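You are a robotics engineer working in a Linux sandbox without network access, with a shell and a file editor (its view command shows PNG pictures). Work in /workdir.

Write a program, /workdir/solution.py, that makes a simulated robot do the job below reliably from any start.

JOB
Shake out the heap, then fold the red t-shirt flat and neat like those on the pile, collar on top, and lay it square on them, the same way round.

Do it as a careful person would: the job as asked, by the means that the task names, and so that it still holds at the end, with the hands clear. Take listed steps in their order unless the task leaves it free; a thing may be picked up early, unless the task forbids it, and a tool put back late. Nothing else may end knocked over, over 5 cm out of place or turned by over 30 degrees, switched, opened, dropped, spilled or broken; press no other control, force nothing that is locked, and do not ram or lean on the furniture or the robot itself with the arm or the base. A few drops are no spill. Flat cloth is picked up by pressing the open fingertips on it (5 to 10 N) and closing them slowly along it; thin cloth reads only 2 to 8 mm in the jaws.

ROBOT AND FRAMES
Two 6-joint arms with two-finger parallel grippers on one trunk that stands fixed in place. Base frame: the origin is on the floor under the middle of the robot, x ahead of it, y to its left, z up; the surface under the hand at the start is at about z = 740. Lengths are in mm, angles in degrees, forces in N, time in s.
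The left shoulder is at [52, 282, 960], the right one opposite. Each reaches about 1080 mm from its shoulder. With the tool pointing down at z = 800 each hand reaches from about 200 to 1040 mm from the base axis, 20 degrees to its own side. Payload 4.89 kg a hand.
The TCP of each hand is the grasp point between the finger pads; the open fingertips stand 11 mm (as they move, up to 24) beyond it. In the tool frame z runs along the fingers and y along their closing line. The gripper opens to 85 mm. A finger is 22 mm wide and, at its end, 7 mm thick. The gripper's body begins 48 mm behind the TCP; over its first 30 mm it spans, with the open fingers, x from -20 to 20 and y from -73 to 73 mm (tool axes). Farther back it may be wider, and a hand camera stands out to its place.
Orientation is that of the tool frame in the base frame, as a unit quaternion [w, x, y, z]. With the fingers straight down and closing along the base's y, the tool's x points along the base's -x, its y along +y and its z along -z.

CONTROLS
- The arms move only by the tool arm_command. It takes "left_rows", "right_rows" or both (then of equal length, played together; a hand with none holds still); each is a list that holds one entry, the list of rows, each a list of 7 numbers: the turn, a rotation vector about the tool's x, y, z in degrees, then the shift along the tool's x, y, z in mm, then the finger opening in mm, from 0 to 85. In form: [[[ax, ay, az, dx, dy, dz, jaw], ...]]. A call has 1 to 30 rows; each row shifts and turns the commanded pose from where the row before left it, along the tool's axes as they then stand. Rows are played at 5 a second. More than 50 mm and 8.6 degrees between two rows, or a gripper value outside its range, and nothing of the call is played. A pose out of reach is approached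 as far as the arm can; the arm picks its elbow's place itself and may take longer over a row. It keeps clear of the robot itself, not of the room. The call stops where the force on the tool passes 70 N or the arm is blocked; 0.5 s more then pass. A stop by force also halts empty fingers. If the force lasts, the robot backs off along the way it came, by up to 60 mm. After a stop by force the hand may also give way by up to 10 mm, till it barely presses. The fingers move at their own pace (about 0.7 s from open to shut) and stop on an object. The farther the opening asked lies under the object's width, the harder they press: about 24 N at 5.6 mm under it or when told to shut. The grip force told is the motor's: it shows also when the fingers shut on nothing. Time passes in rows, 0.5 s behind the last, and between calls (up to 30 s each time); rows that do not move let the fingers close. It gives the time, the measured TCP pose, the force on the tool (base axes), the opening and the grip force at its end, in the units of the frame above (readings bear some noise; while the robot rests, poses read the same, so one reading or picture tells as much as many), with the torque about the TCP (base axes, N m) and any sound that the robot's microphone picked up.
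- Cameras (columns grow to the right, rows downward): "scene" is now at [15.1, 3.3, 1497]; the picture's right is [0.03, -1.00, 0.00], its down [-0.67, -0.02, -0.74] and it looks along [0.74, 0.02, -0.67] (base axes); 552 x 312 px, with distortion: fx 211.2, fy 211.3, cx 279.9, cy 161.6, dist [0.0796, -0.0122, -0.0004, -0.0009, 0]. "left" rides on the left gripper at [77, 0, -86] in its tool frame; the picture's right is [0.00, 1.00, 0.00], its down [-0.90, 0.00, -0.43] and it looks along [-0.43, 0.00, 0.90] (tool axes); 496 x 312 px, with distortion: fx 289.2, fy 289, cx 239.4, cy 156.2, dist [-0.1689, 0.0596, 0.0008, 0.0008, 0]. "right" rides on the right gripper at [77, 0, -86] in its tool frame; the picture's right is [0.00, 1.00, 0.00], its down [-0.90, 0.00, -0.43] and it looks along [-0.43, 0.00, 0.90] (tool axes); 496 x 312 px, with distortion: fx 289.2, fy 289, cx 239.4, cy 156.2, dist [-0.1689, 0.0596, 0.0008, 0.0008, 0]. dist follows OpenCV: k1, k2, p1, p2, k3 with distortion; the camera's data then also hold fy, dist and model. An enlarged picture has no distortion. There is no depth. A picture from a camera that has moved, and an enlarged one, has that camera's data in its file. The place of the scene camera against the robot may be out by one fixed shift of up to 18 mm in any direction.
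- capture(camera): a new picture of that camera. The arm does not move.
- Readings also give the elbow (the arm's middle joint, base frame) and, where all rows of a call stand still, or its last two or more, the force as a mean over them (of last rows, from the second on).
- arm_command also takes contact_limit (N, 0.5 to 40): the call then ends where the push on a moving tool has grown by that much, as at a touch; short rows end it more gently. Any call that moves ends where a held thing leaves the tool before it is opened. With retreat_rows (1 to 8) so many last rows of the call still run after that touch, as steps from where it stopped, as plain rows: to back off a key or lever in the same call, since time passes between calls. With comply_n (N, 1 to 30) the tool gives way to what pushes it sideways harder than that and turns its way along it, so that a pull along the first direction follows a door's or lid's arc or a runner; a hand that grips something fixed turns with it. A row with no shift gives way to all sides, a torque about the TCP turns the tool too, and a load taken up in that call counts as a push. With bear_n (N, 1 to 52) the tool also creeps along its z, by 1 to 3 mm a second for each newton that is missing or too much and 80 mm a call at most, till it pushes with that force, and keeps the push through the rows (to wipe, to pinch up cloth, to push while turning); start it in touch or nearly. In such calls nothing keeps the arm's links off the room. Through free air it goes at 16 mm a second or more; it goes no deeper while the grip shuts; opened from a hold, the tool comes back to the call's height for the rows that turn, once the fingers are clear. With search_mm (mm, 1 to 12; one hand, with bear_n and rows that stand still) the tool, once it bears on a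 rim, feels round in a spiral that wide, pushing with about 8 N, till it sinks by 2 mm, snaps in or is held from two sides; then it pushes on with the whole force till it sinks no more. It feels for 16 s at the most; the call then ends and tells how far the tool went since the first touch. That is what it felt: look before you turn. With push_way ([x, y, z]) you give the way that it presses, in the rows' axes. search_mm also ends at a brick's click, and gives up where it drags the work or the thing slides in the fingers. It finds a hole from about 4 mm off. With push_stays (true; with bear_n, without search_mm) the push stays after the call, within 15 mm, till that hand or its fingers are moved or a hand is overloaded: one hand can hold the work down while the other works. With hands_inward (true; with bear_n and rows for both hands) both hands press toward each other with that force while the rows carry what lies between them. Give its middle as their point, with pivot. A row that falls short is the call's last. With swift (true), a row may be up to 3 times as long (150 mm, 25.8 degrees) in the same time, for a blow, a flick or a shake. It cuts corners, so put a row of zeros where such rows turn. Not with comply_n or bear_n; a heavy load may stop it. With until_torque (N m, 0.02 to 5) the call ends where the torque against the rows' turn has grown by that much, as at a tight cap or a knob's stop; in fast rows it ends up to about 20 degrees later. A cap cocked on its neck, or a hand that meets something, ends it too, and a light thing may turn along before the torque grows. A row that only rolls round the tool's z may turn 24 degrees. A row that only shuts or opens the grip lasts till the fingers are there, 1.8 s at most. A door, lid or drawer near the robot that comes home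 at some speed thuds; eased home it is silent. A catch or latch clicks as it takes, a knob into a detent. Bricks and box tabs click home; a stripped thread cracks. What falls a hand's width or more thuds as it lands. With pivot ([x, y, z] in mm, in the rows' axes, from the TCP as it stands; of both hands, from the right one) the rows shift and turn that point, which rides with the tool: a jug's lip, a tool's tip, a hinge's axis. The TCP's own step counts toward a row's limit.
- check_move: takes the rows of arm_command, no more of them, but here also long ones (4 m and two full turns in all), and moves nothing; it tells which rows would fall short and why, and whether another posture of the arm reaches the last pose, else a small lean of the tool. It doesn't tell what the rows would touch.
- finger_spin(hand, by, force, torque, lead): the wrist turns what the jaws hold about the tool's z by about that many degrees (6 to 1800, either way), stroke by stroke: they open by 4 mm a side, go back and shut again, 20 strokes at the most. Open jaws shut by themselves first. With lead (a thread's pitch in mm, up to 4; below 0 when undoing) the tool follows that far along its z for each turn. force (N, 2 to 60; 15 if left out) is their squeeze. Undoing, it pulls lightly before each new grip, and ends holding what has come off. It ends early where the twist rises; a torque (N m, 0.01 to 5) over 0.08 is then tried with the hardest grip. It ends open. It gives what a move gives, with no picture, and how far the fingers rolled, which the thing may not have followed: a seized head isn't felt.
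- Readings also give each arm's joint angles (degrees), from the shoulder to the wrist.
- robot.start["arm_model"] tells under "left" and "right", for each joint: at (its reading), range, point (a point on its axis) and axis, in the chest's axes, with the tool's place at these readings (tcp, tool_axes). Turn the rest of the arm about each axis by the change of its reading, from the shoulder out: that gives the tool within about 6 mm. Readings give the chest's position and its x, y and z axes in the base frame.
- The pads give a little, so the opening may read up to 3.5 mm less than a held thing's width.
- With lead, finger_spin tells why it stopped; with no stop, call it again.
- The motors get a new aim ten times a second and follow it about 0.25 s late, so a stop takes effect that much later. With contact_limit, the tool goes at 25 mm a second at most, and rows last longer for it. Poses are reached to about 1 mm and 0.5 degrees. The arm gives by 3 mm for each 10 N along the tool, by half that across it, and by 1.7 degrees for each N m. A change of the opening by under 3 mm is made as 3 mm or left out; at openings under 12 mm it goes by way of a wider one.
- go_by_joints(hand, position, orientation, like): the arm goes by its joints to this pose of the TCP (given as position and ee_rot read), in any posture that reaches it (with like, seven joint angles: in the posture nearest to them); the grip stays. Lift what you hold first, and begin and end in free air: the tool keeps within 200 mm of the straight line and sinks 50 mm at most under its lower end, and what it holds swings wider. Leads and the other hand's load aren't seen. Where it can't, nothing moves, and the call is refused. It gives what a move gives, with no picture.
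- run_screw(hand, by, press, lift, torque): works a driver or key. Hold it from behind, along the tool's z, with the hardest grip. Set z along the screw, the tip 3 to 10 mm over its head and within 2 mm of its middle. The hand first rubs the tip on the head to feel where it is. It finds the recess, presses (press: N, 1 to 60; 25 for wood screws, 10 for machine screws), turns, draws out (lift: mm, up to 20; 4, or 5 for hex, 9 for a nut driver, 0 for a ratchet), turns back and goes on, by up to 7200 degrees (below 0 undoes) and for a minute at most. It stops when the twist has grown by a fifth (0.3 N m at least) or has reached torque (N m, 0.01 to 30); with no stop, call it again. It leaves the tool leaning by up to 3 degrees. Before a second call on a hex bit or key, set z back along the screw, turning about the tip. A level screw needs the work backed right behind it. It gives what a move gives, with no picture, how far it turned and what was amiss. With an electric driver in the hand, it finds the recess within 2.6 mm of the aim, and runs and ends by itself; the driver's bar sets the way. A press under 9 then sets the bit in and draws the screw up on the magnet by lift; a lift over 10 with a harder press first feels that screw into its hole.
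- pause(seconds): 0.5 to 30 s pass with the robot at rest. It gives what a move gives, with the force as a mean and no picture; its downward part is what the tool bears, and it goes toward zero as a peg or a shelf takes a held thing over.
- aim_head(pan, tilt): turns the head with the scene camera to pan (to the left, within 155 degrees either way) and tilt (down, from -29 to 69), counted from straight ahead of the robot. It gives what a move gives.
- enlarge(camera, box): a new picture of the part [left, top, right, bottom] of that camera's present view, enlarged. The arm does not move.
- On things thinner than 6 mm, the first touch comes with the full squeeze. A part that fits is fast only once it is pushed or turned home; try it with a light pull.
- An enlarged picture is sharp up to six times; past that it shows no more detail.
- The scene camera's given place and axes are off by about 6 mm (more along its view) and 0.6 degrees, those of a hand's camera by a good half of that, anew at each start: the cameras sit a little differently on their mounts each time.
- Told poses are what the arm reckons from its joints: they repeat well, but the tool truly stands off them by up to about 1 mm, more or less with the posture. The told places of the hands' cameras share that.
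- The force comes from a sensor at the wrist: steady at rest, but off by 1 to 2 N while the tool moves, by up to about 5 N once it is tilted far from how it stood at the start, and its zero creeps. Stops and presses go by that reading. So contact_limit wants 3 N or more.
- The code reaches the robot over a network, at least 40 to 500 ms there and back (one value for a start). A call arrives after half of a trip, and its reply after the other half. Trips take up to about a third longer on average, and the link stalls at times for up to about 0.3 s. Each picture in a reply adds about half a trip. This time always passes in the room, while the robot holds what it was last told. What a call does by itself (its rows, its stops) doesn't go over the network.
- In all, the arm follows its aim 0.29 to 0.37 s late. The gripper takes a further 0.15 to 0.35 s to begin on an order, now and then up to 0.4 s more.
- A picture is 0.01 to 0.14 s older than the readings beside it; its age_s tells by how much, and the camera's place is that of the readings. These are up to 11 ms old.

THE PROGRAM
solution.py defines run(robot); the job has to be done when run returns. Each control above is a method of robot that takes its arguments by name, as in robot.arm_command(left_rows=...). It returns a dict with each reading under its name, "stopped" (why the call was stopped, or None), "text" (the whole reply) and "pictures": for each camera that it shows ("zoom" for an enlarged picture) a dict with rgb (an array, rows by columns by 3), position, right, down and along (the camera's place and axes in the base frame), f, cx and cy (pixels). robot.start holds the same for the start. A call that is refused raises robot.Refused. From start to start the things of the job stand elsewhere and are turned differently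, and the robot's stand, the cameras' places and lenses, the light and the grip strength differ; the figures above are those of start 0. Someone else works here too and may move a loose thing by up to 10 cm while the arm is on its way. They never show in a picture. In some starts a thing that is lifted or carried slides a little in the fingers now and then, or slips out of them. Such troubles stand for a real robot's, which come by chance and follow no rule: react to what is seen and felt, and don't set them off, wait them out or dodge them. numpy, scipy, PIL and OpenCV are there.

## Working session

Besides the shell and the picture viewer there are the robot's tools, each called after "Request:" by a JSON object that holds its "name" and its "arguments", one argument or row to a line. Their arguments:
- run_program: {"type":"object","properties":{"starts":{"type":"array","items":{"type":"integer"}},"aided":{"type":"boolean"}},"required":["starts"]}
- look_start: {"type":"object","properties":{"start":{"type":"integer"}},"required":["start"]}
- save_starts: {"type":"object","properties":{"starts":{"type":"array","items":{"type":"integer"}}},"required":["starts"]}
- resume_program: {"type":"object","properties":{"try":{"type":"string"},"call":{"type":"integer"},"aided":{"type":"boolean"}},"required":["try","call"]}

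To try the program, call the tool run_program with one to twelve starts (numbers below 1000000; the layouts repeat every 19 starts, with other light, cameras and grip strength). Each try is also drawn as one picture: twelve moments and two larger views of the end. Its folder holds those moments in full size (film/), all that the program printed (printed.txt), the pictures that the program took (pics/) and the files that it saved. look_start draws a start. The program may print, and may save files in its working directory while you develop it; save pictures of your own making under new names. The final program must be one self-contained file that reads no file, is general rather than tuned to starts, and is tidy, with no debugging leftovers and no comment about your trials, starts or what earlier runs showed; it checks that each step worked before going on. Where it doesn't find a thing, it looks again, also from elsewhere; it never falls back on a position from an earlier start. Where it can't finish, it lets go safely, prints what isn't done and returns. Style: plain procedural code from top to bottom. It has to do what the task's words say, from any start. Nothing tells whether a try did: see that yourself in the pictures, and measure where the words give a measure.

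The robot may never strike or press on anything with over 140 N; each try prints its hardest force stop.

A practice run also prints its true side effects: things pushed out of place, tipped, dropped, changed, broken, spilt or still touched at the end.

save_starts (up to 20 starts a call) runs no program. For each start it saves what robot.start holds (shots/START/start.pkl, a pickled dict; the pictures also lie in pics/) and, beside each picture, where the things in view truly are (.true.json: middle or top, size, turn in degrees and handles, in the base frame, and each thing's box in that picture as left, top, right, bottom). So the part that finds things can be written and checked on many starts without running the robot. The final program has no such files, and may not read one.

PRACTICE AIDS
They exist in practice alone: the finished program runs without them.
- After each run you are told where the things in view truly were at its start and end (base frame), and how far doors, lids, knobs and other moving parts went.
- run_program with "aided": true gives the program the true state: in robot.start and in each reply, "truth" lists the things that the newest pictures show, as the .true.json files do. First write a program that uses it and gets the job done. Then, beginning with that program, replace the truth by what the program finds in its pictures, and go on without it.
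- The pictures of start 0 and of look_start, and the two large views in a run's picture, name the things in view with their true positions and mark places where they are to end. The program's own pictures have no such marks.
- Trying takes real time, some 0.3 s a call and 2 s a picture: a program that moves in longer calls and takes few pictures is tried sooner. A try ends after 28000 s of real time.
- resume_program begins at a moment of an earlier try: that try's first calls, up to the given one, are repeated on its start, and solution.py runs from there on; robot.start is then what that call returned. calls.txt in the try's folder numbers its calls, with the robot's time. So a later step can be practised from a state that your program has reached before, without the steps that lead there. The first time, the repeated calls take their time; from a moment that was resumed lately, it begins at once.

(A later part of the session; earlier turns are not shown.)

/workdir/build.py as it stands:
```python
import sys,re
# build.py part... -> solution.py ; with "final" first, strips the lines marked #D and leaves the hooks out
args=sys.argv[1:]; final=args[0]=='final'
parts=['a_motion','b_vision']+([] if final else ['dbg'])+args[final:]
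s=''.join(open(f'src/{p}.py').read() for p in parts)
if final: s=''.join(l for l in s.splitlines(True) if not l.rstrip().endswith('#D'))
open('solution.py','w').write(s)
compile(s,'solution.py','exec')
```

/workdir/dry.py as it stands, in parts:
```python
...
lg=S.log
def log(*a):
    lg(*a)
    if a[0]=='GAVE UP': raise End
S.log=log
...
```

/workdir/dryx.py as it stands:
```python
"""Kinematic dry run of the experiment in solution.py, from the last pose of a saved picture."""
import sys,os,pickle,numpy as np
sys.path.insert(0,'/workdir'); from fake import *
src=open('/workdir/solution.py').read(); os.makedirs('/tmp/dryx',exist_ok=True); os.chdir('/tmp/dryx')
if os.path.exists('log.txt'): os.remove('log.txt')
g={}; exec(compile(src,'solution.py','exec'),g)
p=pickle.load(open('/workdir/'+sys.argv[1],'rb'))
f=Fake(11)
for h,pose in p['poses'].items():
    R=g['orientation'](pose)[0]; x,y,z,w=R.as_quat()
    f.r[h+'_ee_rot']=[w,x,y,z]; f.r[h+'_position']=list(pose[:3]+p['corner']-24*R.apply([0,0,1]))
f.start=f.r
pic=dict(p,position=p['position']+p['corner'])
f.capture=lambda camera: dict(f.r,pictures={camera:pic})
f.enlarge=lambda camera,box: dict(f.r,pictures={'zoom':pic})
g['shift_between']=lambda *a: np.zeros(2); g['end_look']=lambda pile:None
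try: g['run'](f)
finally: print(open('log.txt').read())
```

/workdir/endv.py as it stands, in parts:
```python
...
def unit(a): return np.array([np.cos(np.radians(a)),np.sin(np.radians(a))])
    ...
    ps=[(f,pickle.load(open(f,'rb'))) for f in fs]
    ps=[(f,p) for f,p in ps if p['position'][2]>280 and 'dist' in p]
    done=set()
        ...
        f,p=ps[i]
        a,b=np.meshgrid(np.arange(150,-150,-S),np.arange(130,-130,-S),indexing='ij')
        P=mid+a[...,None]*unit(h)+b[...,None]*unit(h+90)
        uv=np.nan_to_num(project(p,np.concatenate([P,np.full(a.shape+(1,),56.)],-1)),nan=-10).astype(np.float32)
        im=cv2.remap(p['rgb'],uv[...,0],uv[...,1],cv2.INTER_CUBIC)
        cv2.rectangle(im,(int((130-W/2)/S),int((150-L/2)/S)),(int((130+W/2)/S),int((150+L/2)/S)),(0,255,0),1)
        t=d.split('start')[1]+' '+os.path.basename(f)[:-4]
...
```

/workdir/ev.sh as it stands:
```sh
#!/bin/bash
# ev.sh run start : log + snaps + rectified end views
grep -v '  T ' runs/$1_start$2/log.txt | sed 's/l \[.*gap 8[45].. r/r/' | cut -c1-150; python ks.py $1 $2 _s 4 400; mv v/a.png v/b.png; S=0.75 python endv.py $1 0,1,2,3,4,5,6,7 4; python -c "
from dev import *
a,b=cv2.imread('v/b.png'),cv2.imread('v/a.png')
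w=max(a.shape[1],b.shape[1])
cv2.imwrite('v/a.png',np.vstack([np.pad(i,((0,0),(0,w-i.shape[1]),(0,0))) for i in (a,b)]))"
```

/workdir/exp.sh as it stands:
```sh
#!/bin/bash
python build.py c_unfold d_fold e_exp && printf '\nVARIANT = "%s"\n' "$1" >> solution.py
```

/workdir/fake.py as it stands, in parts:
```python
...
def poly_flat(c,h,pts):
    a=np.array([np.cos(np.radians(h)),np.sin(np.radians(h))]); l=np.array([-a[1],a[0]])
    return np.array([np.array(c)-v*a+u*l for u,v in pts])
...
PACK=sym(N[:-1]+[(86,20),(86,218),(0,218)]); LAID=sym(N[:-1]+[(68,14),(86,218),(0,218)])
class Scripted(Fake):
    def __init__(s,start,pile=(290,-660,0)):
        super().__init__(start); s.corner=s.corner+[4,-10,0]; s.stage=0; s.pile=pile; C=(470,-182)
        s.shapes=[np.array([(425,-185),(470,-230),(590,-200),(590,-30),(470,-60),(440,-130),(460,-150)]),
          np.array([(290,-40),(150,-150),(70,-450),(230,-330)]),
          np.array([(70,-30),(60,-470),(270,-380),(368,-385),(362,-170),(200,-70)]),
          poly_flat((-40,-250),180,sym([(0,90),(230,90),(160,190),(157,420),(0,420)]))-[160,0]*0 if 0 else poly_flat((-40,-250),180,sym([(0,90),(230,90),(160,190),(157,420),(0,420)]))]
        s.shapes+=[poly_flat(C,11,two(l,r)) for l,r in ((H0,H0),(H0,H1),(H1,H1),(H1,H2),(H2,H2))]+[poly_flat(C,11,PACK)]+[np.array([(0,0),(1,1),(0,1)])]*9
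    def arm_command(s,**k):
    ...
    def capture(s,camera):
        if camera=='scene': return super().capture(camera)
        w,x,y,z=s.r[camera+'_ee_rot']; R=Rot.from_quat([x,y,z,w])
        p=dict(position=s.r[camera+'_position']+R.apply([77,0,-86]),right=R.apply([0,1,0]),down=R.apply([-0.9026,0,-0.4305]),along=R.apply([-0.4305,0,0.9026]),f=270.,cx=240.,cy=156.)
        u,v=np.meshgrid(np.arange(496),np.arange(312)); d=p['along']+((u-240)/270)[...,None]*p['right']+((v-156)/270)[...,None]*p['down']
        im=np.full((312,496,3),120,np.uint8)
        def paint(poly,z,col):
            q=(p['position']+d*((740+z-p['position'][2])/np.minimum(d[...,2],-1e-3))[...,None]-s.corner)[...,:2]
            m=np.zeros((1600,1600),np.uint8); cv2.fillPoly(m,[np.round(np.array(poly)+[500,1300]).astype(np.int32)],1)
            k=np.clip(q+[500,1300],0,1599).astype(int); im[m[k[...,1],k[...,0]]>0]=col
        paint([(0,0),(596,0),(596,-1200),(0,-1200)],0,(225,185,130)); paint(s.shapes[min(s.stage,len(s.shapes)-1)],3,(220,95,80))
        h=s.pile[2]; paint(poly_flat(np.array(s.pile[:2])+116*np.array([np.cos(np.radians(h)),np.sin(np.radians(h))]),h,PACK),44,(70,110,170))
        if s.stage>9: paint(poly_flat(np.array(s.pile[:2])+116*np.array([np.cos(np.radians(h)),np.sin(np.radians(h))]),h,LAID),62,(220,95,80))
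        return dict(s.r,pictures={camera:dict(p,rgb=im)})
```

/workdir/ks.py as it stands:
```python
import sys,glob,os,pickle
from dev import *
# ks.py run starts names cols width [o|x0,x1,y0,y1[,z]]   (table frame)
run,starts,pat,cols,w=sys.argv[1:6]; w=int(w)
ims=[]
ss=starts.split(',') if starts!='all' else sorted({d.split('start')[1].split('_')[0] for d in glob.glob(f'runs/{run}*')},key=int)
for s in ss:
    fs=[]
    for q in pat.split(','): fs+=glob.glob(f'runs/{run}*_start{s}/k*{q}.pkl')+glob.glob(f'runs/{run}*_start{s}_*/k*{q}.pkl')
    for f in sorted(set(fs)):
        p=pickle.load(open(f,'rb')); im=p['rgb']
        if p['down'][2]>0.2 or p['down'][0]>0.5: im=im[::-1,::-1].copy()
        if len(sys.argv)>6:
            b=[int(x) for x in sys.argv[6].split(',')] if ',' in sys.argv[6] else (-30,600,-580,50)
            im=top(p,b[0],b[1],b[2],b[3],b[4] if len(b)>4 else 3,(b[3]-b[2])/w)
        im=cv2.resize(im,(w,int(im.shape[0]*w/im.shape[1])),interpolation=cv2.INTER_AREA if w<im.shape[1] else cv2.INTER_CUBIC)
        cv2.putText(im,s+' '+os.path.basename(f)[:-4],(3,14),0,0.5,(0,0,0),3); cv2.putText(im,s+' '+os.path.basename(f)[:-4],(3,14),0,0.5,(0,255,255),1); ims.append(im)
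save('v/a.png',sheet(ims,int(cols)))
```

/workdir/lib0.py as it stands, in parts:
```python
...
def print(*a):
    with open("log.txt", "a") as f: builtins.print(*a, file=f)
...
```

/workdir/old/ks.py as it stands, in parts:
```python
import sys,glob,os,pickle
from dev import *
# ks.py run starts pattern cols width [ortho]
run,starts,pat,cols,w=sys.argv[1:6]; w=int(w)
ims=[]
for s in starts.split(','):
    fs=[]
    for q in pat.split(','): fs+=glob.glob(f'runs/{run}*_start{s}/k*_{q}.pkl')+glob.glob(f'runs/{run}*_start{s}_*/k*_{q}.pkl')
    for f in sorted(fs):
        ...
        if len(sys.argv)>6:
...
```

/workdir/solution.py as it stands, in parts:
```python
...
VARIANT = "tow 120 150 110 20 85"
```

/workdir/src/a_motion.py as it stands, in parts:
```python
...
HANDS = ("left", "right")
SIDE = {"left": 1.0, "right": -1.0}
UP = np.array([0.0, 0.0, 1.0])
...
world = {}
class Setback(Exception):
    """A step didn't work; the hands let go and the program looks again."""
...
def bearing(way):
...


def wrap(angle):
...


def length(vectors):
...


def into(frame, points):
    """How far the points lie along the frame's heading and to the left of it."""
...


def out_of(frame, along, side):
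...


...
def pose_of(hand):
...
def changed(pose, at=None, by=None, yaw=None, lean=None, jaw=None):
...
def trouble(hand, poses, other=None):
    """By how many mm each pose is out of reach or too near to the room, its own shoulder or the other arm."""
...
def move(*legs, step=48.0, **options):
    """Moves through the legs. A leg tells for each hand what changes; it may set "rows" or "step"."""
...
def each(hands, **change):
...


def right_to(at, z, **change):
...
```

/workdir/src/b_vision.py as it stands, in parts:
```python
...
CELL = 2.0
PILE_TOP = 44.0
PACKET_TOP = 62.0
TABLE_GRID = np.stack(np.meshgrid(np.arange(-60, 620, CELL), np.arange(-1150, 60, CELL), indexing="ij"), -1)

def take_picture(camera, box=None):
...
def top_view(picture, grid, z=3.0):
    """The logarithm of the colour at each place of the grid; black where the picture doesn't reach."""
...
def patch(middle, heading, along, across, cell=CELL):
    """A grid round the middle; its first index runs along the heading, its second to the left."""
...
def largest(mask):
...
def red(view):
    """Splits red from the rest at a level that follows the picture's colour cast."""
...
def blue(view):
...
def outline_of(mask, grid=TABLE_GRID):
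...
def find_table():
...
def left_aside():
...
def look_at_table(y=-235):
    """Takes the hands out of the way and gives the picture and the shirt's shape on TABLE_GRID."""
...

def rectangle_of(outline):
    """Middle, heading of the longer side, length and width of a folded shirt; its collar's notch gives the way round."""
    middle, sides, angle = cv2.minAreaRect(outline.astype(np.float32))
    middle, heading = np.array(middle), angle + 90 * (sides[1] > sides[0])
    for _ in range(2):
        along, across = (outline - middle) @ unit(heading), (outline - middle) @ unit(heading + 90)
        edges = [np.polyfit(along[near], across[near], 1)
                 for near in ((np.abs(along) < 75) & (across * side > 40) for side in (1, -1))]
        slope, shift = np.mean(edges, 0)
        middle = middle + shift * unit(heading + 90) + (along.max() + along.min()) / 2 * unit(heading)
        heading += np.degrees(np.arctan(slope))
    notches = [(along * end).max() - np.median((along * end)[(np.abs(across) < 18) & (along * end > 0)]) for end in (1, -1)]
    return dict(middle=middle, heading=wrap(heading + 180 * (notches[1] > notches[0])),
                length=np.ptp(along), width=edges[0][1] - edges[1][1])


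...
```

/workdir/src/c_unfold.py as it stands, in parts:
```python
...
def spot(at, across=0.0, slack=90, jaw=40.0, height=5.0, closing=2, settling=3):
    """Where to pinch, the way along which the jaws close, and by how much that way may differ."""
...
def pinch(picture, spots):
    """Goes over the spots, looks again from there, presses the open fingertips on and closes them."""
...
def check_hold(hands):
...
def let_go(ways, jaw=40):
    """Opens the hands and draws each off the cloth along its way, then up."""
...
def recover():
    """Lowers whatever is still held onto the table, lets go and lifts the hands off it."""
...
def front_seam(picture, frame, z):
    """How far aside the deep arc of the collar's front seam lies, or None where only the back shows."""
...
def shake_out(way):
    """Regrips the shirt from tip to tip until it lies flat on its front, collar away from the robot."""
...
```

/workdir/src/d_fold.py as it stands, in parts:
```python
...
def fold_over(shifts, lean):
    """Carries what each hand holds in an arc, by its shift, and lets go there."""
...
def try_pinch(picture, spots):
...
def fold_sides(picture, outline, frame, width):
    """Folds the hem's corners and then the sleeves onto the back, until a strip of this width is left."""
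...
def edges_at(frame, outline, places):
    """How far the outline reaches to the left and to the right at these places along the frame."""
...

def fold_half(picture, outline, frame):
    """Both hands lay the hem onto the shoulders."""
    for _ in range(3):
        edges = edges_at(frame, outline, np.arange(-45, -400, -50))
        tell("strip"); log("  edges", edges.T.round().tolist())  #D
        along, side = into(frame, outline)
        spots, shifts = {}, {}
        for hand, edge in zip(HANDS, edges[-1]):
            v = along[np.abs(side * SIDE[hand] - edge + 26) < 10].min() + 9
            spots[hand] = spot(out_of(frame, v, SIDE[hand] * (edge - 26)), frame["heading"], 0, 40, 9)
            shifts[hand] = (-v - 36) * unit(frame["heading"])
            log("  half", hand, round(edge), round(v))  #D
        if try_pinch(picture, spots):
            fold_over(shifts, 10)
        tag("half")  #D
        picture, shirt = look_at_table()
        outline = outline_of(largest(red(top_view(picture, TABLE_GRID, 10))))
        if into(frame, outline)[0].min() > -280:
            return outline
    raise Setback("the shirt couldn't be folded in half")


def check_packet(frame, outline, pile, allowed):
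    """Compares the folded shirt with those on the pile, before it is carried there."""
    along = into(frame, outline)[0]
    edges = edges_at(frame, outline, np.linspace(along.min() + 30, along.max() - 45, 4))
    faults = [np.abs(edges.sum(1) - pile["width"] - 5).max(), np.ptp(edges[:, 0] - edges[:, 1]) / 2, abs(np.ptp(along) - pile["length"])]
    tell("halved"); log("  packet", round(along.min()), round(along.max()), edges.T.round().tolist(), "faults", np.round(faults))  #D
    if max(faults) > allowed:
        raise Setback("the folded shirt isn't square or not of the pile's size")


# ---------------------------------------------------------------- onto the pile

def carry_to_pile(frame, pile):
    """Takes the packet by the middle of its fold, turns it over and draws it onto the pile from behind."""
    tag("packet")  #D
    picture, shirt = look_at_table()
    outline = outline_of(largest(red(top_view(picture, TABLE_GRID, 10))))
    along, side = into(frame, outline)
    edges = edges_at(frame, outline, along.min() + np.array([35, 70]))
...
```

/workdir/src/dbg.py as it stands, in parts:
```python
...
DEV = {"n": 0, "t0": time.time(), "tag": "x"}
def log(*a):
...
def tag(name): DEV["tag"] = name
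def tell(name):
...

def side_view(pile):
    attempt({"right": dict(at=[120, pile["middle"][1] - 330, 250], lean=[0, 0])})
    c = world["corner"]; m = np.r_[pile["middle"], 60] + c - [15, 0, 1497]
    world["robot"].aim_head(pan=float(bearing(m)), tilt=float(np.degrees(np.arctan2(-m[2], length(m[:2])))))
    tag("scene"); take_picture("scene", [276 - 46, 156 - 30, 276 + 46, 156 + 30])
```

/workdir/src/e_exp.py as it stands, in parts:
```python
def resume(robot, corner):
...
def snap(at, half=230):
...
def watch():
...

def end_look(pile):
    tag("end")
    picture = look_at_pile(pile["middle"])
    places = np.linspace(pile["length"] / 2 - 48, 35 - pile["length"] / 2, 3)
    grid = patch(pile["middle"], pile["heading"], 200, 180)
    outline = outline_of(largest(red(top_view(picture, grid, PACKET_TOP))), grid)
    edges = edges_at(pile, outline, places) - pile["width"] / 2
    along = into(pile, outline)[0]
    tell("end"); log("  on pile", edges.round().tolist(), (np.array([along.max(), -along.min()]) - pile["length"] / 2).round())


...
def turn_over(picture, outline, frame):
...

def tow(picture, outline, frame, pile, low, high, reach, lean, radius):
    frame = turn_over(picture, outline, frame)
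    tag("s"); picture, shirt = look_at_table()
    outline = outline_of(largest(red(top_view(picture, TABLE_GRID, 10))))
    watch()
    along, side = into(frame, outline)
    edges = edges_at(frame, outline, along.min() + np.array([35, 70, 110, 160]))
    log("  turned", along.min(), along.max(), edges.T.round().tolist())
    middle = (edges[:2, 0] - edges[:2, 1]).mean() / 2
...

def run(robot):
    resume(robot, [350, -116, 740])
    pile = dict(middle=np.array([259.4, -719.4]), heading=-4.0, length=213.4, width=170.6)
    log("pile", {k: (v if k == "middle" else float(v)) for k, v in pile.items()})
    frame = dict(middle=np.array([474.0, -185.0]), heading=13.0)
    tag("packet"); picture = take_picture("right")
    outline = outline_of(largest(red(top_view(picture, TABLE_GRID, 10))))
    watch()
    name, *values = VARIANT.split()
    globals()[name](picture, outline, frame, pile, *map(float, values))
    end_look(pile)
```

View /workdir/v/a.png

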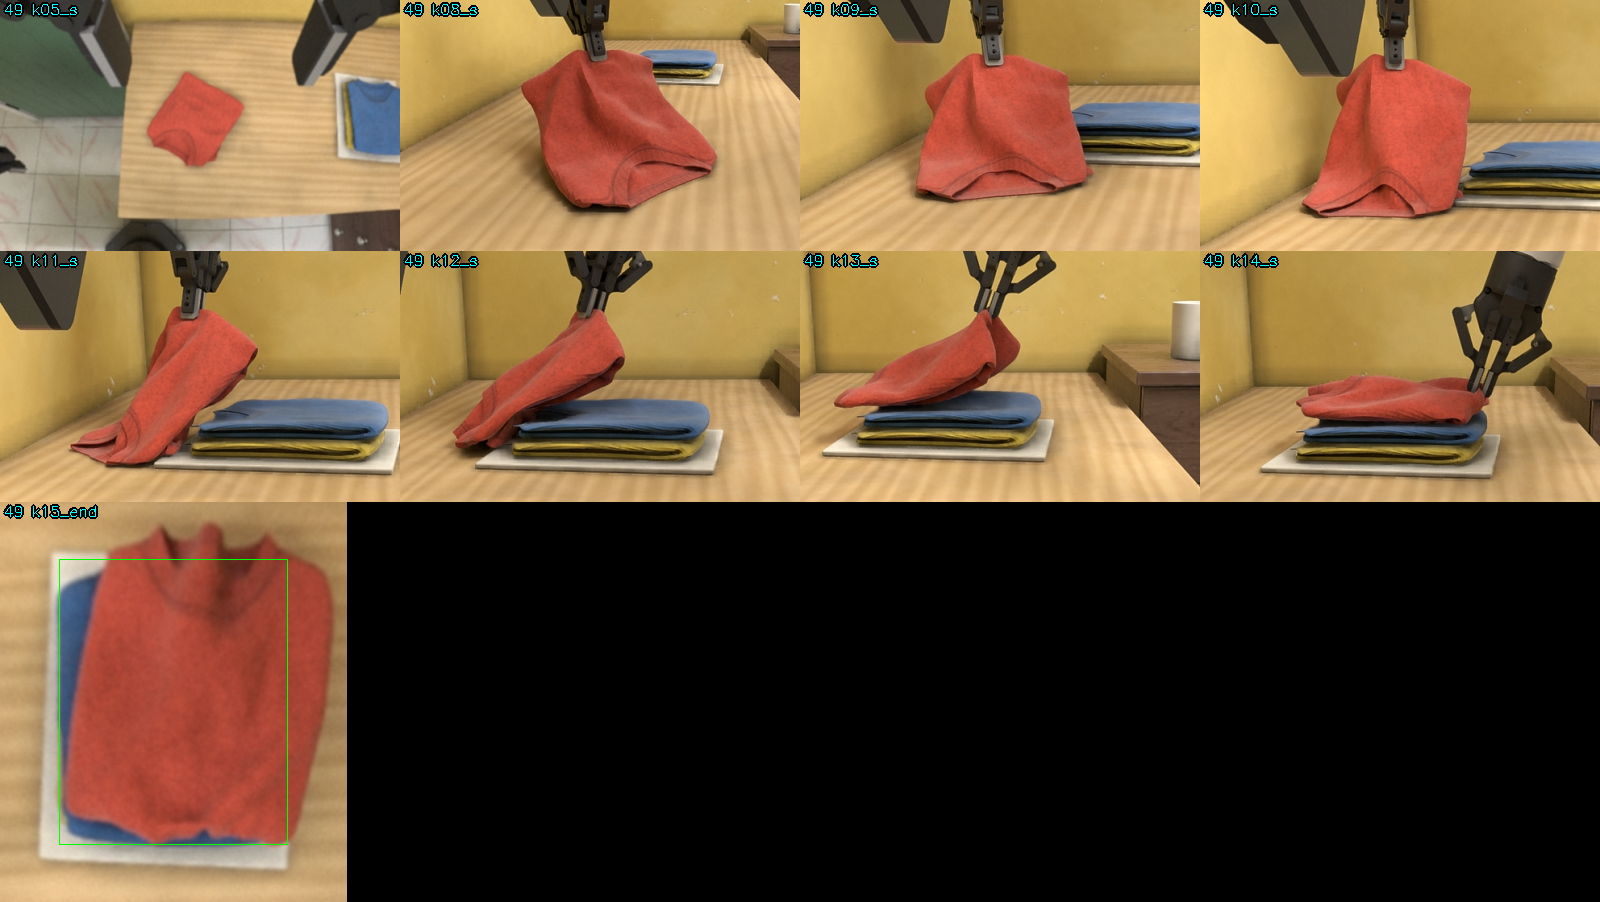

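```bash
cd /workdir && python - <<'E'
import glob,re,numpy as np,collections
D=collections.defaultdict(list)
for d in glob.glob('runs/01[89]*'):
    kind='un'; n=0
    for l in open(d+'/log.txt'):
        m=re.search(r'fold (hem|sleeve) (-?1) (\w+)',l)
        if m: kind=' '.join(m.groups()); n=0
        if 'half left' in l: kind='half'; n=0
        if 'pile {' in l: kind='carry'; n=0
        if 'on pile' in l: kind='tug'; n=0
        if ' look ' in l: kind='un'; n=0
        m=re.search(r'shift \[\s*(-?\d+)\.\s+(-?\d+)\.\]',l)
        if m: D[kind+(str(n) if kind=='half' else '')].append([int(m[1]),int(m[2])]); n+=1
for k,v in sorted(D.items()): print(k,len(v),np.mean(v,0).round(1),np.std(v,0).round(1))
E
head -30 runs/022_start49/calls.txt | tr '\n' ';'; tail -3 runs/022_start49/calls.txt; cat runs/022_start49/pics/*true.json 2>/dev/null | head -5 | cut -c1-600; ls runs/022_start49/pics | head
```

```text
carry 22 [0.7 0.3] [5.4 2.8]
half0 29 [-2.1  3.5] [3.4 5.7]
half1 29 [-0.1 -0.4] [4.3 5. ]
hem -1 right 25 [-0.2 -0.8] [2.1 2.5]
hem 1 right 25 [0.7 1.4] [2.  2.4]
sleeve -1 right 25 [ 0.8 -0.3] [2.7 2.6]
sleeve 1 right 25 [1.4 1.5] [2.8 2.5]
tug 15 [ 0.3 -0.3] [1.4 2.4]
un 423 [ 1.8 -0.5] [3.6 4.7]
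1 2.4 s arm_command;2 4.3 s arm_command;3 4.6 s capture;4 8.4 s arm_command;5 8.6 s capture;6 9.8 s arm_command;7 10.0 s capture;8 13.2 s arm_command;9 13.4 s capture;10 16.7 s arm_command;11 16.9 s capture;12 19.9 s arm_command;13 22.7 s arm_command;14 25.5 s arm_command;15 27.3 s arm_command;16 32.3 s arm_command;17 34.7 s arm_command;18 37.1 s arm_command;19 37.3 s capture;20 40.0 s arm_command;21 40.2 s capture;22 40.6 s capture;23 42.1 s arm_command;24 46.1 s arm_command;25 48.8 s arm_command;26 50.8 s arm_command;27 52.0 s arm_command;28 53.8 s arm_command;29 58.9 s arm_command;30 61.1 s arm_command;134 289.2 s arm_command
135 291.7 s arm_command
136 291.9 s capture
129_right.json
129_right.png
130_right.json
130_right.png
132_left.json
132_left.png
134_left.json
134_left.png
135_right.json
135_right.png
```

```bash
cd /workdir && python - <<'E'
s=open('src/e_exp.py').read()
a=s.index("def tow("); b=s.index("def run(robot)")
s=s[:a]+'''def tow(picture, outline, frame, pile, low, high, reach, lean, radius, out):
    frame = turn_over(picture, outline, frame)
    tag("s"); picture, shirt = look_at_table()
    outline = outline_of(largest(red(top_view(picture, TABLE_GRID, 20))))
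    watch()
    along, side = into(frame, outline)
    edges = edges_at(frame, outline, along.min() + np.array([35, 70, 110, 160]))
    log("  turned", along.min(), along.max(), edges.T.round().tolist())
    middle = (edges[:2, 0] - edges[:2, 1]).mean() / 2
    fold = along[np.abs(side - middle) < 15].min()
    pinch(picture, {"right": spot(out_of(frame, fold + 6, middle), frame["heading"], 0, 56, 18, 3, 5)})
    start, first = pose_of("right"), wrap(frame["heading"] + 180)
    def here():
        snap(pose_of("right")[:3] + [-20, 30, -70], 200); tag("end"); take_picture("right")
    end, ahead = 8 - pile["length"] / 2, unit(pile["heading"])
    pivot = out_of(pile, out, radius)
    wheel = start[:2] - (reach + 40) * unit(first)
    straight = bearing(pivot - wheel) + np.degrees(np.arcsin(radius / length(pivot - wheel)))

    def towing(wheel, heading, z):
        return right_to(wheel + reach * unit(heading), z, yaw=start[3] + heading - first, lean=-lean * unit(heading))

    headings = np.linspace(straight, pile["heading"] - 180, 7)
    legs = [towing(pivot + radius * unit(heading + 90), heading, high) for heading in headings]
    move(right_to(start[:2], 50), towing(wheel + 40 * unit(first), (first + straight) / 2, low),
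         towing(wheel + 120 * unit(straight), straight, low), towing(pivot + radius * unit(straight + 90) - 90 * unit(straight), straight, low), *legs[:5], step=35); here()
    move(*legs[5:], step=35); here()
    move(right_to(out_of(pile, end + 50, 0), 125), step=25); here()
    move(right_to(out_of(pile, end + 15, 0), 95, lean=32 * ahead), right_to(out_of(pile, end, 0), 70, lean=40 * ahead), step=25); here()
    tell("laid")
    move({"right": dict(jaw=55)}, {"right": dict(by=[*(-22 * ahead), 14], lean=34 * ahead)}, {"right": dict(by=[*(-10 * ahead), 60], lean=16 * ahead)})


'''+s[b:]
s=s.replace("middle=np.array([259.4, -719.4])","middle=np.array([266.0, -715.0])")
open('src/e_exp.py','w').write(s)
E
sed -i "s/ps=\[(f,p) for f,p in ps if p\['position'\]\[2\]>280 and 'dist' in p\]/ps=[(f,p) for f,p in ps if 'dist' in p]/; s/np.arange(150,-150,-S)/np.arange(T,-150,-S)/; s/int((150-L\/2)\/S)/int((T-L\/2)\/S)/; s/int((150+L\/2)\/S)/int((T+L\/2)\/S)/; s/^only=/T=float(os.environ.get('T',150)); only=/" endv.py; sed -i 's/S=0.75 python endv.py $1 0,1,2,3,4,5,6,7 4/T=230 S=0.85 python endv.py $1 0,1,2,3,4,5,6,7 5/; s/_s 4 400/_s 5 320/' ev.sh; ./exp.sh "tow 120 150 92 20 85 95" && python dryx.py runs/019_start49/k29_packet.pkl | cut -c1-200
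```

```text
[0.0] pile {'middle': array([ 266., -715.]), 'heading': -4.0, 'length': 213.4, 'width': 170.6}
[7.0] pinched call 8 real 0 l [ 236 -170   10  -77    3  -12] F[0. 0. 0.] gap 3.0 r [ 272 -310    7  103    0    0] F[0. 0. 0.] gap 3.0
[14.6] laid call 10 real 0 l [ 373 -184   20 -125   11  -19] F[0. 0. 0.] gap 3.0 r [ 287 -306   20   55    7   10] F[0. 0. 0.] gap 3.0
[20.1]   turned -335.3380254504692 -71.38581610661332 [[20.0, 64.0, 105.0, 83.0], [78.0, 96.0, 142.0, 133.0]]
[26.0] pinched call 19 real 1 l [200  60 200 -90   0 -50] F[0. 0. 0.] gap 85.0 r [ 431 -288   13   55    0    0] F[0. 0. 0.] gap 3.0
[39.9] laid call 32 real 1 l [200  60 200 -90   0 -50] F[0. 0. 0.] gap 85.0 r [ 168 -708   70  -94   40   -3] F[0. 0. 0.] gap 3.0
```

Request:
{"name": "resume_program", "arguments": {
  "try": "019_start49",
  "call": 100,
  "aided": true
}}

```text
start 49: the program ran to its end; ended at 285 s after 35 calls; force stops 0; side effects: none; picture: runs/023_start49/film.png
truly, at the start (base frame, mm): red t-shirt middle [776.0, -238.0, 772.0], its own corners (two of the hem, then the upper outer ends) [[745.0, -165.0, 741.0], [777.0, -230.0, 741.0], [699.0, -317.0, 741.0], [830.0, -160.0, 741.0]], the middle of its top edge [782.0, -324.0, 745.0], 21% lying open; light switch rocker middle [934.0, -300.0, 1193.0], turned to 7.0 degrees (shut -7.0, open 7.0); door middle [864.0, 349.0, 999.0], turned to 0.0 degrees (shut 0.0, open 100.0)
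truly, at the end (base frame, mm): red t-shirt middle [609.0, -843.0, 806.0], its own corners (two of the hem, then the upper outer ends) [[706.0, -792.0, 799.0], [697.0, -875.0, 800.0], [627.0, -854.0, 822.0], [653.0, -827.0, 822.0]], the middle of its top edge [732.0, -845.0, 806.0], 27% lying open; folded blue t-shirt middle [617.0, -830.0, 779.0], turned -95.0 degrees; folded yellow t-shirt middle [627.0, -833.0, 758.0], turned -98.0 degrees; white laundry board middle [623.0, -826.0, 744.0], turned -97.0 degrees
truly, parts that move: light switch rocker turns from -7 (shut) to 7 (open) degrees: 7 at the start, 7 to 7 on the way, 7 at the end; door turns from 0 (shut) to 100 (open) degrees: 0 at the start, 0 to 0 on the way, 0 at the end
```

```bash
cd /workdir && ./ev.sh 023 49
```

```text
[224.2] pile {'middle': array([ 266., -715.]), 'heading': -4.0, 'length': 213.4, 'width': 170.6}
[229.3]   shift [2. 8.] 0.008
[229.3]   shift [6. 6.] 0.017
[235.5] pinched call 8 real 59 l [ 239 -163    8  -77    3  -12] F[-0.9  0.   7.4] gap 7.5 r [ 279 -304    8  103    1    0] F[0.7 0.5 7. ] gap 8.5
[243.6] laid call 10 real 134 l [ 372 -184   17 -125   11  -19] F[-1.3 -0.9  1. ] gap 6.8 r [ 285 -307   17   55    6   10] F[-0.5  2.   1.4] gap 7.5
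[252.2]   turned -249.66186184248824 -14.855824783235297 [[101.0, 104.0, 108.0, 114.0], [97.0, 92.0, 92.0, 91.0]]
[255.6]   shift [ 4. -2.] 0.008
[260.7] pinched call 19 real 184 r [ 352 -265    3   55    0    0] F[-1.3  0.1  7.2] gap 6.5
[278.5] laid call 32 real 326 r [ 168 -708   70  -94   40   -3] F[-0.2  1.3 -2.2] gap 4.8
[284.3] end call 35 real 341 r [ 190 -715  330    0   -5    0] F[-0.5  0.3 -0.1] gap 85.3
[284.3]   on pile [[-15.0, 27.0], [-15.0, 27.0], [-17.0, 25.0]] [11.  5.]
```

View /workdir/v/a.png

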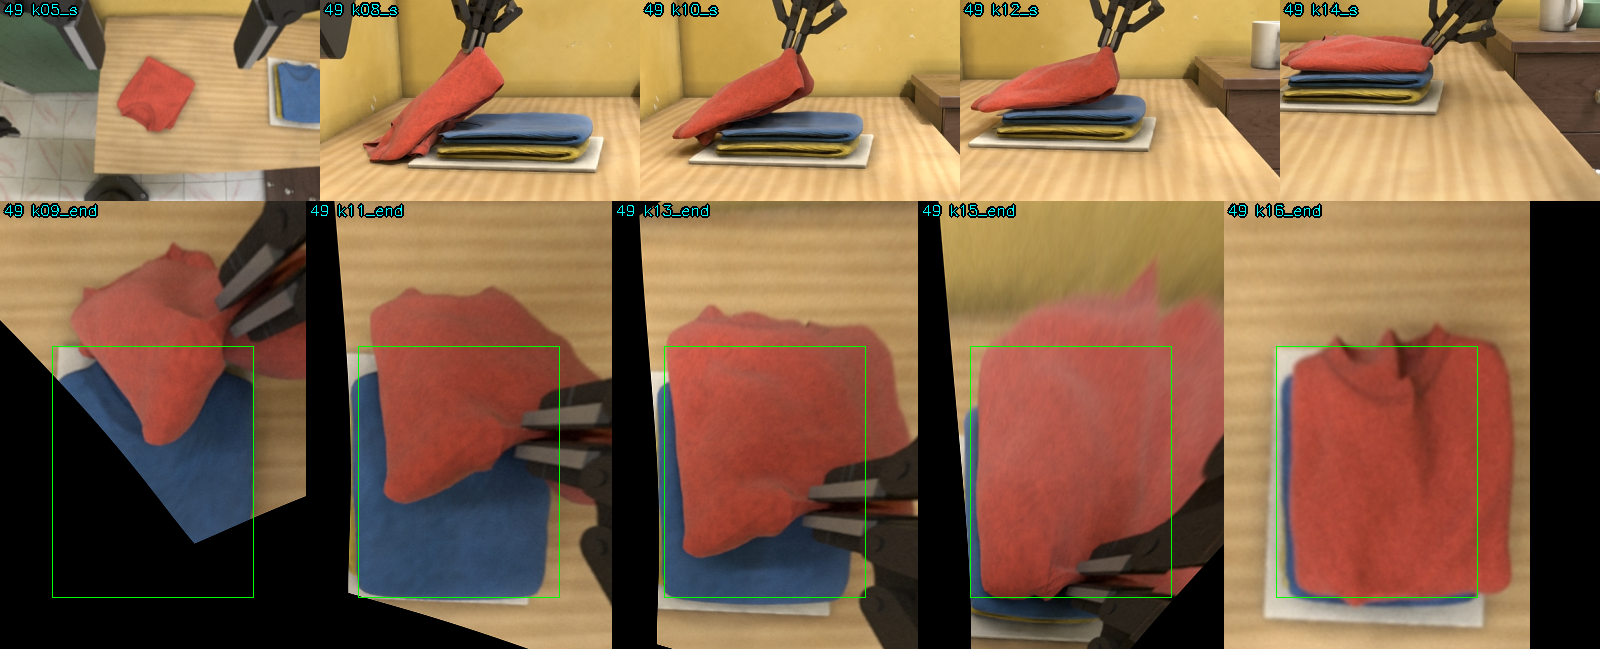

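```bash
cd /workdir && python - <<'E'
s=open('src/b_vision.py').read()
a=s.index("def rectangle_of(")
s=s[:a]+'''def rectangle_of(outline, heading):
    """Middle, heading, length and width of a folded shirt that lies about along this heading."""
    frame = dict(middle=outline.mean(0), heading=heading)
    for _ in range(3):
        along, side = into(frame, outline)
        edges = [(np.abs(along) < 70) & (side * sign > 40) for sign in (1, -1)]
        if min(edge.sum() for edge in edges) < 20:
            raise Setback("a folded shirt isn't of the right shape")
        lines = [np.polyfit(along[edge], side[edge], 1) for edge in edges]
        slope, shift = np.mean(lines, 0)
        frame = dict(middle=out_of(frame, (along.max() + along.min()) / 2, shift), length=np.ptp(along),
                     heading=wrap(frame["heading"] + np.degrees(np.arctan(slope))), width=lines[0][1] - lines[1][1])
    return frame


def survey(colour, place, z):
    """Picture and outline of a folded shirt from above; two looks from opposite sides cancel the camera's error."""
    middles = []
    for yaw in sorted((90, -90), key=lambda yaw: abs(yaw - pose_of("right")[3])):
        move(right_to(place + 40 * unit(yaw), z + 215, yaw=yaw, lean=-25 * unit(yaw), jaw=85), step=85)
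        picture, grid = take_picture("right"), patch(place, 0, 220, 200)
        shape = largest(colour(top_view(picture, grid, z)))
        outline = outline_of(shape, grid)
        middles.append(grid[shape].mean(0))
    error = (middles[1] - middles[0]) / 2
    log("  survey error", error)  #D
    if length(error) > 14:
        raise Setback("the two looks don't agree")
    picture["position"][:2] -= error
    return picture, outline - error


def find_pile():
    """Looks along the table for the pile and gives the place of its top shirt."""
    for y in (-680, -880, -480):
        move(right_to([130, y], 400, yaw=0, lean=[-8, 0], jaw=85), step=85)
        top = largest(blue(top_view(take_picture("right"), TABLE_GRID, PILE_TOP)))
        if top.sum() > 5000:
            return TABLE_GRID[top].mean(0)
    raise Setback("the pile wasn't found")


def measure_pile(place):
    """The frame of the pile's top shirt; the notch of its collar gives the way round."""
    outline = survey(blue, place, PILE_TOP)[1]
    _, sides, angle = cv2.minAreaRect(outline.astype(np.float32))
    pile = rectangle_of(outline, angle + 90 * (sides[1] > sides[0]))
    along, side = into(pile, outline)
    notches = [(along * end).max() - np.median((along * end)[(np.abs(side) < 18) & (along * end > 0)]) for end in (1, -1)]
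    log("  notches", np.round(notches, 1))  #D
    return dict(pile, heading=wrap(pile["heading"] + 180 * (notches[1] > notches[0])))
'''
s=s.replace("PILE_TOP = 44.0\nPACKET_TOP = 62.0","PILE_TOP = 44.0\nPACKET = 20.0\nPACKET_TOP = 66.0")
open('src/b_vision.py','w').write(s)

s=open('src/d_fold.py').read()
a=s.index("def fold_half(")
s=s[:a]+'''def fold_half(picture, outline, frame):
    """Both hands lay the hem onto the shoulders; gives the picture and the outline of the packet."""
    for _ in range(3):
        edges = edges_at(frame, outline, np.arange(-45, -400, -50))
        tell("strip"); log("  edges", edges.T.round().tolist())  #D
        along, side = into(frame, outline)
        spots, shifts = {}, {}
        for hand, edge in zip(HANDS, edges[-1]):
            v = along[np.abs(side * SIDE[hand] - edge + 26) < 10].min() + 9
            spots[hand] = spot(out_of(frame, v, SIDE[hand] * (edge - 26)), frame["heading"], 0, 40, 9)
            shifts[hand] = (-v - 32) * unit(frame["heading"])
            log("  half", hand, round(edge), round(v))  #D
        if try_pinch(picture, spots):
            fold_over(shifts, 10)
        tag("half")  #D
        picture = look_at_table()[0]
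        outline = outline_of(largest(red(top_view(picture, TABLE_GRID, PACKET))))
        if into(frame, outline)[0].min() > -280:
            return picture, outline
    raise Setback("the shirt couldn't be folded in half")


def fold_spot(packet, outline, aside):
    """A spot on the packet's fold, this far to the left of its middle."""
    along, side = into(packet, outline)
    at = out_of(packet, along[np.abs(side - aside) < 12].min() + 6, aside)
    return spot(at, packet["heading"], slack=0, jaw=56, height=PACKET - 2, closing=3, settling=5)


def turn_over(picture, outline, heading):
    """Both hands lift the packet by its fold and lay it face up; gives its middle and heading there."""
    packet = rectangle_of(outline, heading)
    tell("halved"); log("  packet", packet)  #D
    pinch(picture, {hand: fold_spot(packet, outline, SIDE[hand] * (packet["width"] / 2 - 26)) for hand in HANDS})
    starts = {hand: pose_of(hand) for hand in HANDS}
    middle, span = (starts["left"] + starts["right"])[:2] / 2, length((starts["left"] - starts["right"])[:2]) + 4

    def abreast(at, ahead, z, way):
        return {hand: dict(at=[*(at + ahead * unit(way) + SIDE[hand] * span / 2 * unit(way + 90)), z],
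                           yaw=starts[hand][3] + way - heading, lean=-SIDE[hand] * 12 * unit(way + 90)) for hand in HANDS}

    heading, way, end = packet["heading"], -35, np.array([330.0, -245.0])
    move(*[abreast(middle, ahead, z, heading) for ahead, z in ((10, 60), (0, 150), (-30, 235))],
         *[abreast(end, ahead, z, way) for ahead, z in ((-270, 235), (-250, 195), (-160, 160), (-80, 105), (-25, 50), (0, 20))],
         step=35)
    check_hold(HANDS)
    let_go({hand: unit(way) for hand in HANDS}, 50)
    return end - 105 * unit(way), way + 180


# ---------------------------------------------------------------- onto the pile

def tow_onto(pile, picture, outline, packet):
    """Tows the packet by its fold round behind the pile and onto it. It would collapse if it hung from one hand."""
    pinch(picture, {"right": fold_spot(packet, outline, 0)})
    start, first, ahead = pose_of("right"), wrap(packet["heading"] + 180), unit(pile["heading"])
    low, high, lean, shift = TOW  #D
    reach, radius = 92, 85
    trailing, pivot = start[:2] - (reach + 40) * unit(first), out_of(pile, 95, radius + shift)
    straight = bearing(pivot - trailing) + np.degrees(np.arcsin(radius / length(pivot - trailing)))

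    def towing(place, way, z):
        return right_to(place + reach * unit(way), z, yaw=start[3] + way - first, lean=-lean * unit(way))

    move(right_to(start[:2], 50), towing(trailing + 40 * unit(first), (first + straight) / 2, low),
         towing(trailing + 120 * unit(straight), straight, low),
         towing(pivot + radius * unit(straight + 90) - 90 * unit(straight), straight, low),
         *[towing(pivot + radius * unit(way + 90), way, high) for way in np.linspace(straight, pile["heading"] - 180, 7)], step=35)
    check_hold(["right"])
    tag("tow"); take_picture("right")  #D
    end = 9 - packet["length"] / 2
    for last in range(40, 0, -4):
        if not trouble("right", changed(pose_of("right"), at=[*out_of(pile, end - 10, 0), 75], lean=last * ahead)[None]):
            break
    move(right_to(out_of(pile, end + 50, shift), high - 25), right_to(out_of(pile, end + 15, 0), 95, lean=0.8 * last * ahead),
         right_to(out_of(pile, end, 0), 70, lean=last * ahead), step=25)
    check_hold(["right"])
    tell("laid")  #D
    move({"right": dict(jaw=55)}, {"right": dict(by=[*(-22 * ahead), 14], lean=0.85 * last * ahead)},
         {"right": dict(by=[*(-10 * ahead), 60], lean=0.4 * last * ahead)})


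def smooth(pile):
    """Sets the shut fingertips on the chest and spreads them."""
    at = out_of(pile, pile["length"] / 2 - 70, 0)
    move(right_to(at, 130, yaw=pile["heading"], lean=[0, 0], jaw=0), right_to(at, 76), step=70)
    move(dict(each(["right"]), rows=6), dict(each(["right"], jaw=85), rows=5), bear_n=3)
    tell("smoothed")  #D
    move({"right": dict(by=[0, 0, 70])})


def check_on_pile(pile):
    tag("end")  #D
    picture, outline = survey(red, pile["middle"], PACKET_TOP)
    edges = edges_at(pile, outline, np.linspace(pile["length"] / 2 - 48, 35 - pile["length"] / 2, 3)) - pile["width"] / 2
    along = into(pile, outline)[0]
    ends = np.array([along.max(), -along.min()]) - pile["length"] / 2
    tell("end"); log("  on pile", edges.round().tolist(), ends.round())  #D
    front_seam(picture, dict(middle=out_of(pile, pile["length"] / 2 + 20, 0), heading=pile["heading"]), PACKET_TOP)


def finish(picture, outline, heading, pile):
    place, heading = turn_over(picture, outline, heading)
    move({"left": left_aside()}, step=85)
    tag("pile")  #D
    world["pile"] = pile = measure_pile(pile["middle"])
    log("pile", pile)  #D
    tag("packet")  #D
    picture, outline = survey(red, place, PACKET)
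    packet = rectangle_of(outline, heading)
    log("  turned", packet)  #D
    tow_onto(pile, picture, outline, packet)
    check_on_pile(pile)
    side_view(pile)  #D
    smooth(pile)
    check_on_pile(pile)
    log("DONE")  #D
    side_view(pile)  #D


def run(robot):
    world.update(robot=robot, reading=robot.start, jaw={hand: 85.0 for hand in HANDS})
    try:
        tag("table")  #D
        find_table()
        tag("pile")  #D
        world["pile"] = measure_pile(find_pile())
        log("first", world["pile"])  #D
        picture, outline, frame = fold_sides(*shake_out(-150), world["pile"]["width"])
        finish(*fold_half(picture, outline, frame), frame["heading"], world["pile"])
    except Setback as setback:
        log("GAVE UP", setback)  #D
        recover()
'''
open('src/d_fold.py','w').write(s)

s=open('src/dbg.py').read()
s=s.replace('DEV = {','TOW = (120, 150, 20, 10)\nDEV = {')
s=s.replace('''def log(*a):
''','''def log(*a):
    a = [{k: (np.round(v, 1) if np.ndim(v) else round(float(v), 1)) for k, v in x.items()} if isinstance(x, dict) else x for x in a]
''')
s=s.replace('''def side_view(pile):''','''    t = [x for x in DEV.get("truth", []) if "blue" in x["name"]]
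    if t and name == "end": log("      B", {k: v for k, v in t[0].items() if k not in ("name", "box")}.__repr__())

def side_view(pile):''')
open('src/dbg.py','w').write(s)

s=open('src/e_exp.py').read()
a=s.index("def end_look")
s=s[:a]+'''def run(robot):
    global TOW
    TOW = tuple(map(float, VARIANT.split()))
    resume(robot, [350, -116, 740])
    pile = dict(middle=np.array([260.0, -719.0]), heading=-4.0, length=213.4, width=170.6)
    tag("half"); picture = take_picture("right")
    outline = outline_of(largest(red(top_view(picture, TABLE_GRID, PACKET))))
    finish(picture, outline, 13.0, pile)
'''
open('src/e_exp.py','w').write(s)
E
cat dry.py; tail -12 src/dbg.py
```

```text
import sys,time,os; sys.path.insert(0,'/workdir'); os.makedirs('/tmp/f',exist_ok=True); os.chdir('/tmp/f'); os.system('rm -f /tmp/f/*')
from fake import *; import solution as S
class End(BaseException): pass
fs=S.front_seam
def seam(p,f,z):
    fs(p,f,z); return 0 if z>10 else None
S.front_seam=seam
lg=S.log
def log(*a):
    lg(*a)
    if a[0]=='GAVE UP': raise End
S.log=log
for st in map(int,sys.argv[1].split(',')):
    S.START=st if st%4 else st+1; S.world.clear(); S.DEV.pop('round',0); r=Scripted(st,[(290,-660,0),(200,-620,-31),(360,-740,25),(180,-700,29),(360,-700,-28),(226,-679,15)][(st+int(os.environ.get('P',0)))%6]); t=time.time(); os.system('rm -f log.txt')
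    try: S.run(r)
    except End: pass
    L=open('log.txt').read().splitlines()
    print('start',st,'cpu %.1f'%(time.time()-t),'sim %.0f'%r.r['time_s'],'stage',r.stage,[l.split(' r ')[1].split('F')[0] for l in L if 'laid' in l][-1:])
    for l in L:
        if len(sys.argv)>2 or any(k in l for k in ('tight','SETB','GAVE','attempt')) and 'forced' not in l: print('   ',l[:190])
    log(name, "call", DEV.get("calls"), "real %.0f" % (time.time() - DEV["t0"]), *["%s %s F%s gap %.1f" % (h[0], pose_of(h)[:6].round().astype(int), np.array(r[h + "_force"]), gap(h)) for h in HANDS])
    t = [x for x in DEV.get("truth", []) if x["name"].startswith("red")]
    if t and "own_corners" in t[0]: log("      T", (np.array(t[0]["own_corners"] + [t[0]["neck"]]) - world["corner"]).astype(int).tolist(), t[0].get("lies_open"), t[0]["top_z"] - 740)

    t = [x for x in DEV.get("truth", []) if "blue" in x["name"]]
    if t and name == "end": log("      B", {k: v for k, v in t[0].items() if k not in ("name", "box")}.__repr__())

def side_view(pile):
    attempt({"right": dict(at=[120, pile["middle"][1] - 330, 250], lean=[0, 0])})
    c = world["corner"]; m = np.r_[pile["middle"], 60] + c - [15, 0, 1497]
    world["robot"].aim_head(pan=float(bearing(m)), tilt=float(np.degrees(np.arctan2(-m[2], length(m[:2])))))
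    tag("scene"); take_picture("scene", [276 - 46, 156 - 30, 276 + 46, 156 + 30])
```

```bash
cd /workdir && python - <<'E'
s=open('fake.py').read()
s=s.replace("+[poly_flat(C,11,PACK)]+","+[poly_flat(C,11,PACK),poly_flat((156,-122),145,PACK)]+").replace("if s.stage>9:","if s.stage>10:")
s+='''
PILES={0:(336,-659,20.7),1:(181,-684,29),2:(262,-648,8),3:(317,-667,-3),4:(170,-654,-17),5:(264,-676,6),6:(288,-615,18.6),7:(283,-656,22),8:(228,-617,-23),9:(227,-683,15),10:(221,-668,0),11:(260,-720,-4),12:(262,-612,-30),13:(291,-720,-13),14:(229,-638,-2),15:(264,-634,-13),16:(321,-698,-11),17:(233,-715,21),18:(313,-633,-8)}
'''
open('fake.py','w').write(s)
s=open('dry.py').read()
s=s.replace("r=Scripted(st,[(290,-660,0),(200,-620,-31),(360,-740,25),(180,-700,29),(360,-700,-28),(226,-679,15)][(st+int(os.environ.get('P',0)))%6])","r=Scripted(st,PILES[(st+int(os.environ.get('P',0)))%19])")
s=s.replace("for st in map(int,sys.argv[1].split(',')):","for st in (range(19) if sys.argv[1]=='all' else map(int,sys.argv[1].split(','))):")
s=s.replace("S.START=st if st%4 else st+1;","S.START=st;")
open('dry.py','w').write(s)
E
python build.py c_unfold d_fold && time python dry.py all
```

```text
start 0 cpu 8.1 sim 222 stage 12 ['[ 255 -692   70  -70   37   14] ']
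start 1 cpu 7.4 sim 222 stage 12 ['[ 106 -726   70  -61   35   19] ']
start 2 cpu 7.6 sim 222 stage 12 ['[ 174 -662   70  -82   16    2] ']
start 3 cpu 8.0 sim 223 stage 12 ['[ 231 -664   70  -93   40   -2] ']
    [187.7]   tight right 5 [ 549. -601.  150.   37.   15.   16.    0.]
start 4 cpu 6.9 sim 223 stage 12 ['[  88 -629   70 -107   19   -6] ']
start 5 cpu 8.3 sim 225 stage 12 ['[ 176 -685   70  -84   40    4] ']
start 6 cpu 8.1 sim 225 stage 12 ['[ 207 -645   70  -71   38   13] ']
start 7 cpu 7.9 sim 223 stage 12 ['[ 201 -691   70  -68   37   15] ']
start 8 cpu 6.4 sim 223 stage 12 ['[ 149 -584   70 -113   22   -9] ']
start 9 cpu 6.9 sim 224 stage 12 ['[ 142 -707   70  -75    8    2] ']
start 10 cpu 7.3 sim 225 stage 12 ['[ 134 -667   70  -90   40    0] ']
start 11 cpu 9.2 sim 227 stage 12 ['[ 174 -713   70  -94   40   -3] ']
start 12 cpu 7.7 sim 226 stage 12 ['[ 186 -569   70 -120   17  -10] ']
start 13 cpu 7.6 sim 225 stage 12 ['[ 205 -701   70 -103   31   -7] ']
start 14 cpu 7.3 sim 222 stage 12 ['[ 143 -636   70  -92   28   -1] ']
start 15 cpu 7.2 sim 222 stage 12 ['[ 180 -615   70 -103   27   -6] ']
start 16 cpu 7.3 sim 223 stage 12 ['[ 236 -683   70 -101   39   -8] ']
    [186.9]   tight right 5 [ 564. -652.  150.   35.   24.   16.    0.]
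start 17 cpu 7.5 sim 221 stage 12 ['[ 153 -748   70  -69   37   14] ']
start 18 cpu 6.9 sim 223 stage 12 ['[ 228 -623   70  -98   40   -5] ']
    [187.7]   tight right 5 [ 553. -571.  150.   40.   19.   15.    0.]
real	2m25.312s
user	2m13.126s
sys	0m7.043s
```

```bash
cd /workdir && python - <<'E'
s=open('src/d_fold.py').read()
s=s.replace("""    straight = bearing(pivot""","""    pivot[0] = min(pivot[0], 420)
    straight = bearing(pivot""")
open('src/d_fold.py','w').write(s)
E
./exp.sh "105 132 -10 10"
cat > ev.sh <<'E'
#!/bin/bash
# ev.sh run start : log + side views + rectified end views
grep -v '  T ' runs/$1_start$2/log.txt | sed 's/l \[.*gap 8[45].. r/r/' | cut -c1-190; grep '  T ' runs/$1_start$2/log.txt | tail -1; python ks.py $1 $2 _packet,_tow,_scene 5 330; mv v/a.png v/b.png; S=0.75 python endv.py $1 0,1,3,4 4; python -c "
from dev import *
a,b=cv2.imread('v/b.png'),cv2.imread('v/a.png')
w=max(a.shape[1],b.shape[1])
cv2.imwrite('v/a.png',np.vstack([np.pad(i,((0,0),(0,w-i.shape[1]),(0,0))) for i in (a,b)]))"
E
python - <<'E'
s=open('/workdir/endv.py').read()
s=s.replace("""    l=ls[-1]; n=[float(x) for x in re.findall(r'-?\\d+\\.\\d*',l.split('pile')[1])]
    mid,h,L,W=np.array(n[:2]),n[2],n[3],n[4]""","""    q=eval(ls[-1].split('pile')[1],dict(array=np.array,np=np)); mid,h,L,W=q['middle'],q['heading'],q['length'],q['width']""").replace("(1,),56.)","(1,),66.)").replace("'0,1,3,4'","")
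open('/workdir/endv.py','w').write(s)
E
sed -i 's/endv.py $1 0,1,3,4 4/endv.py $1 0,1,2,3 4/' ev.sh
```

```text
(no output)
```

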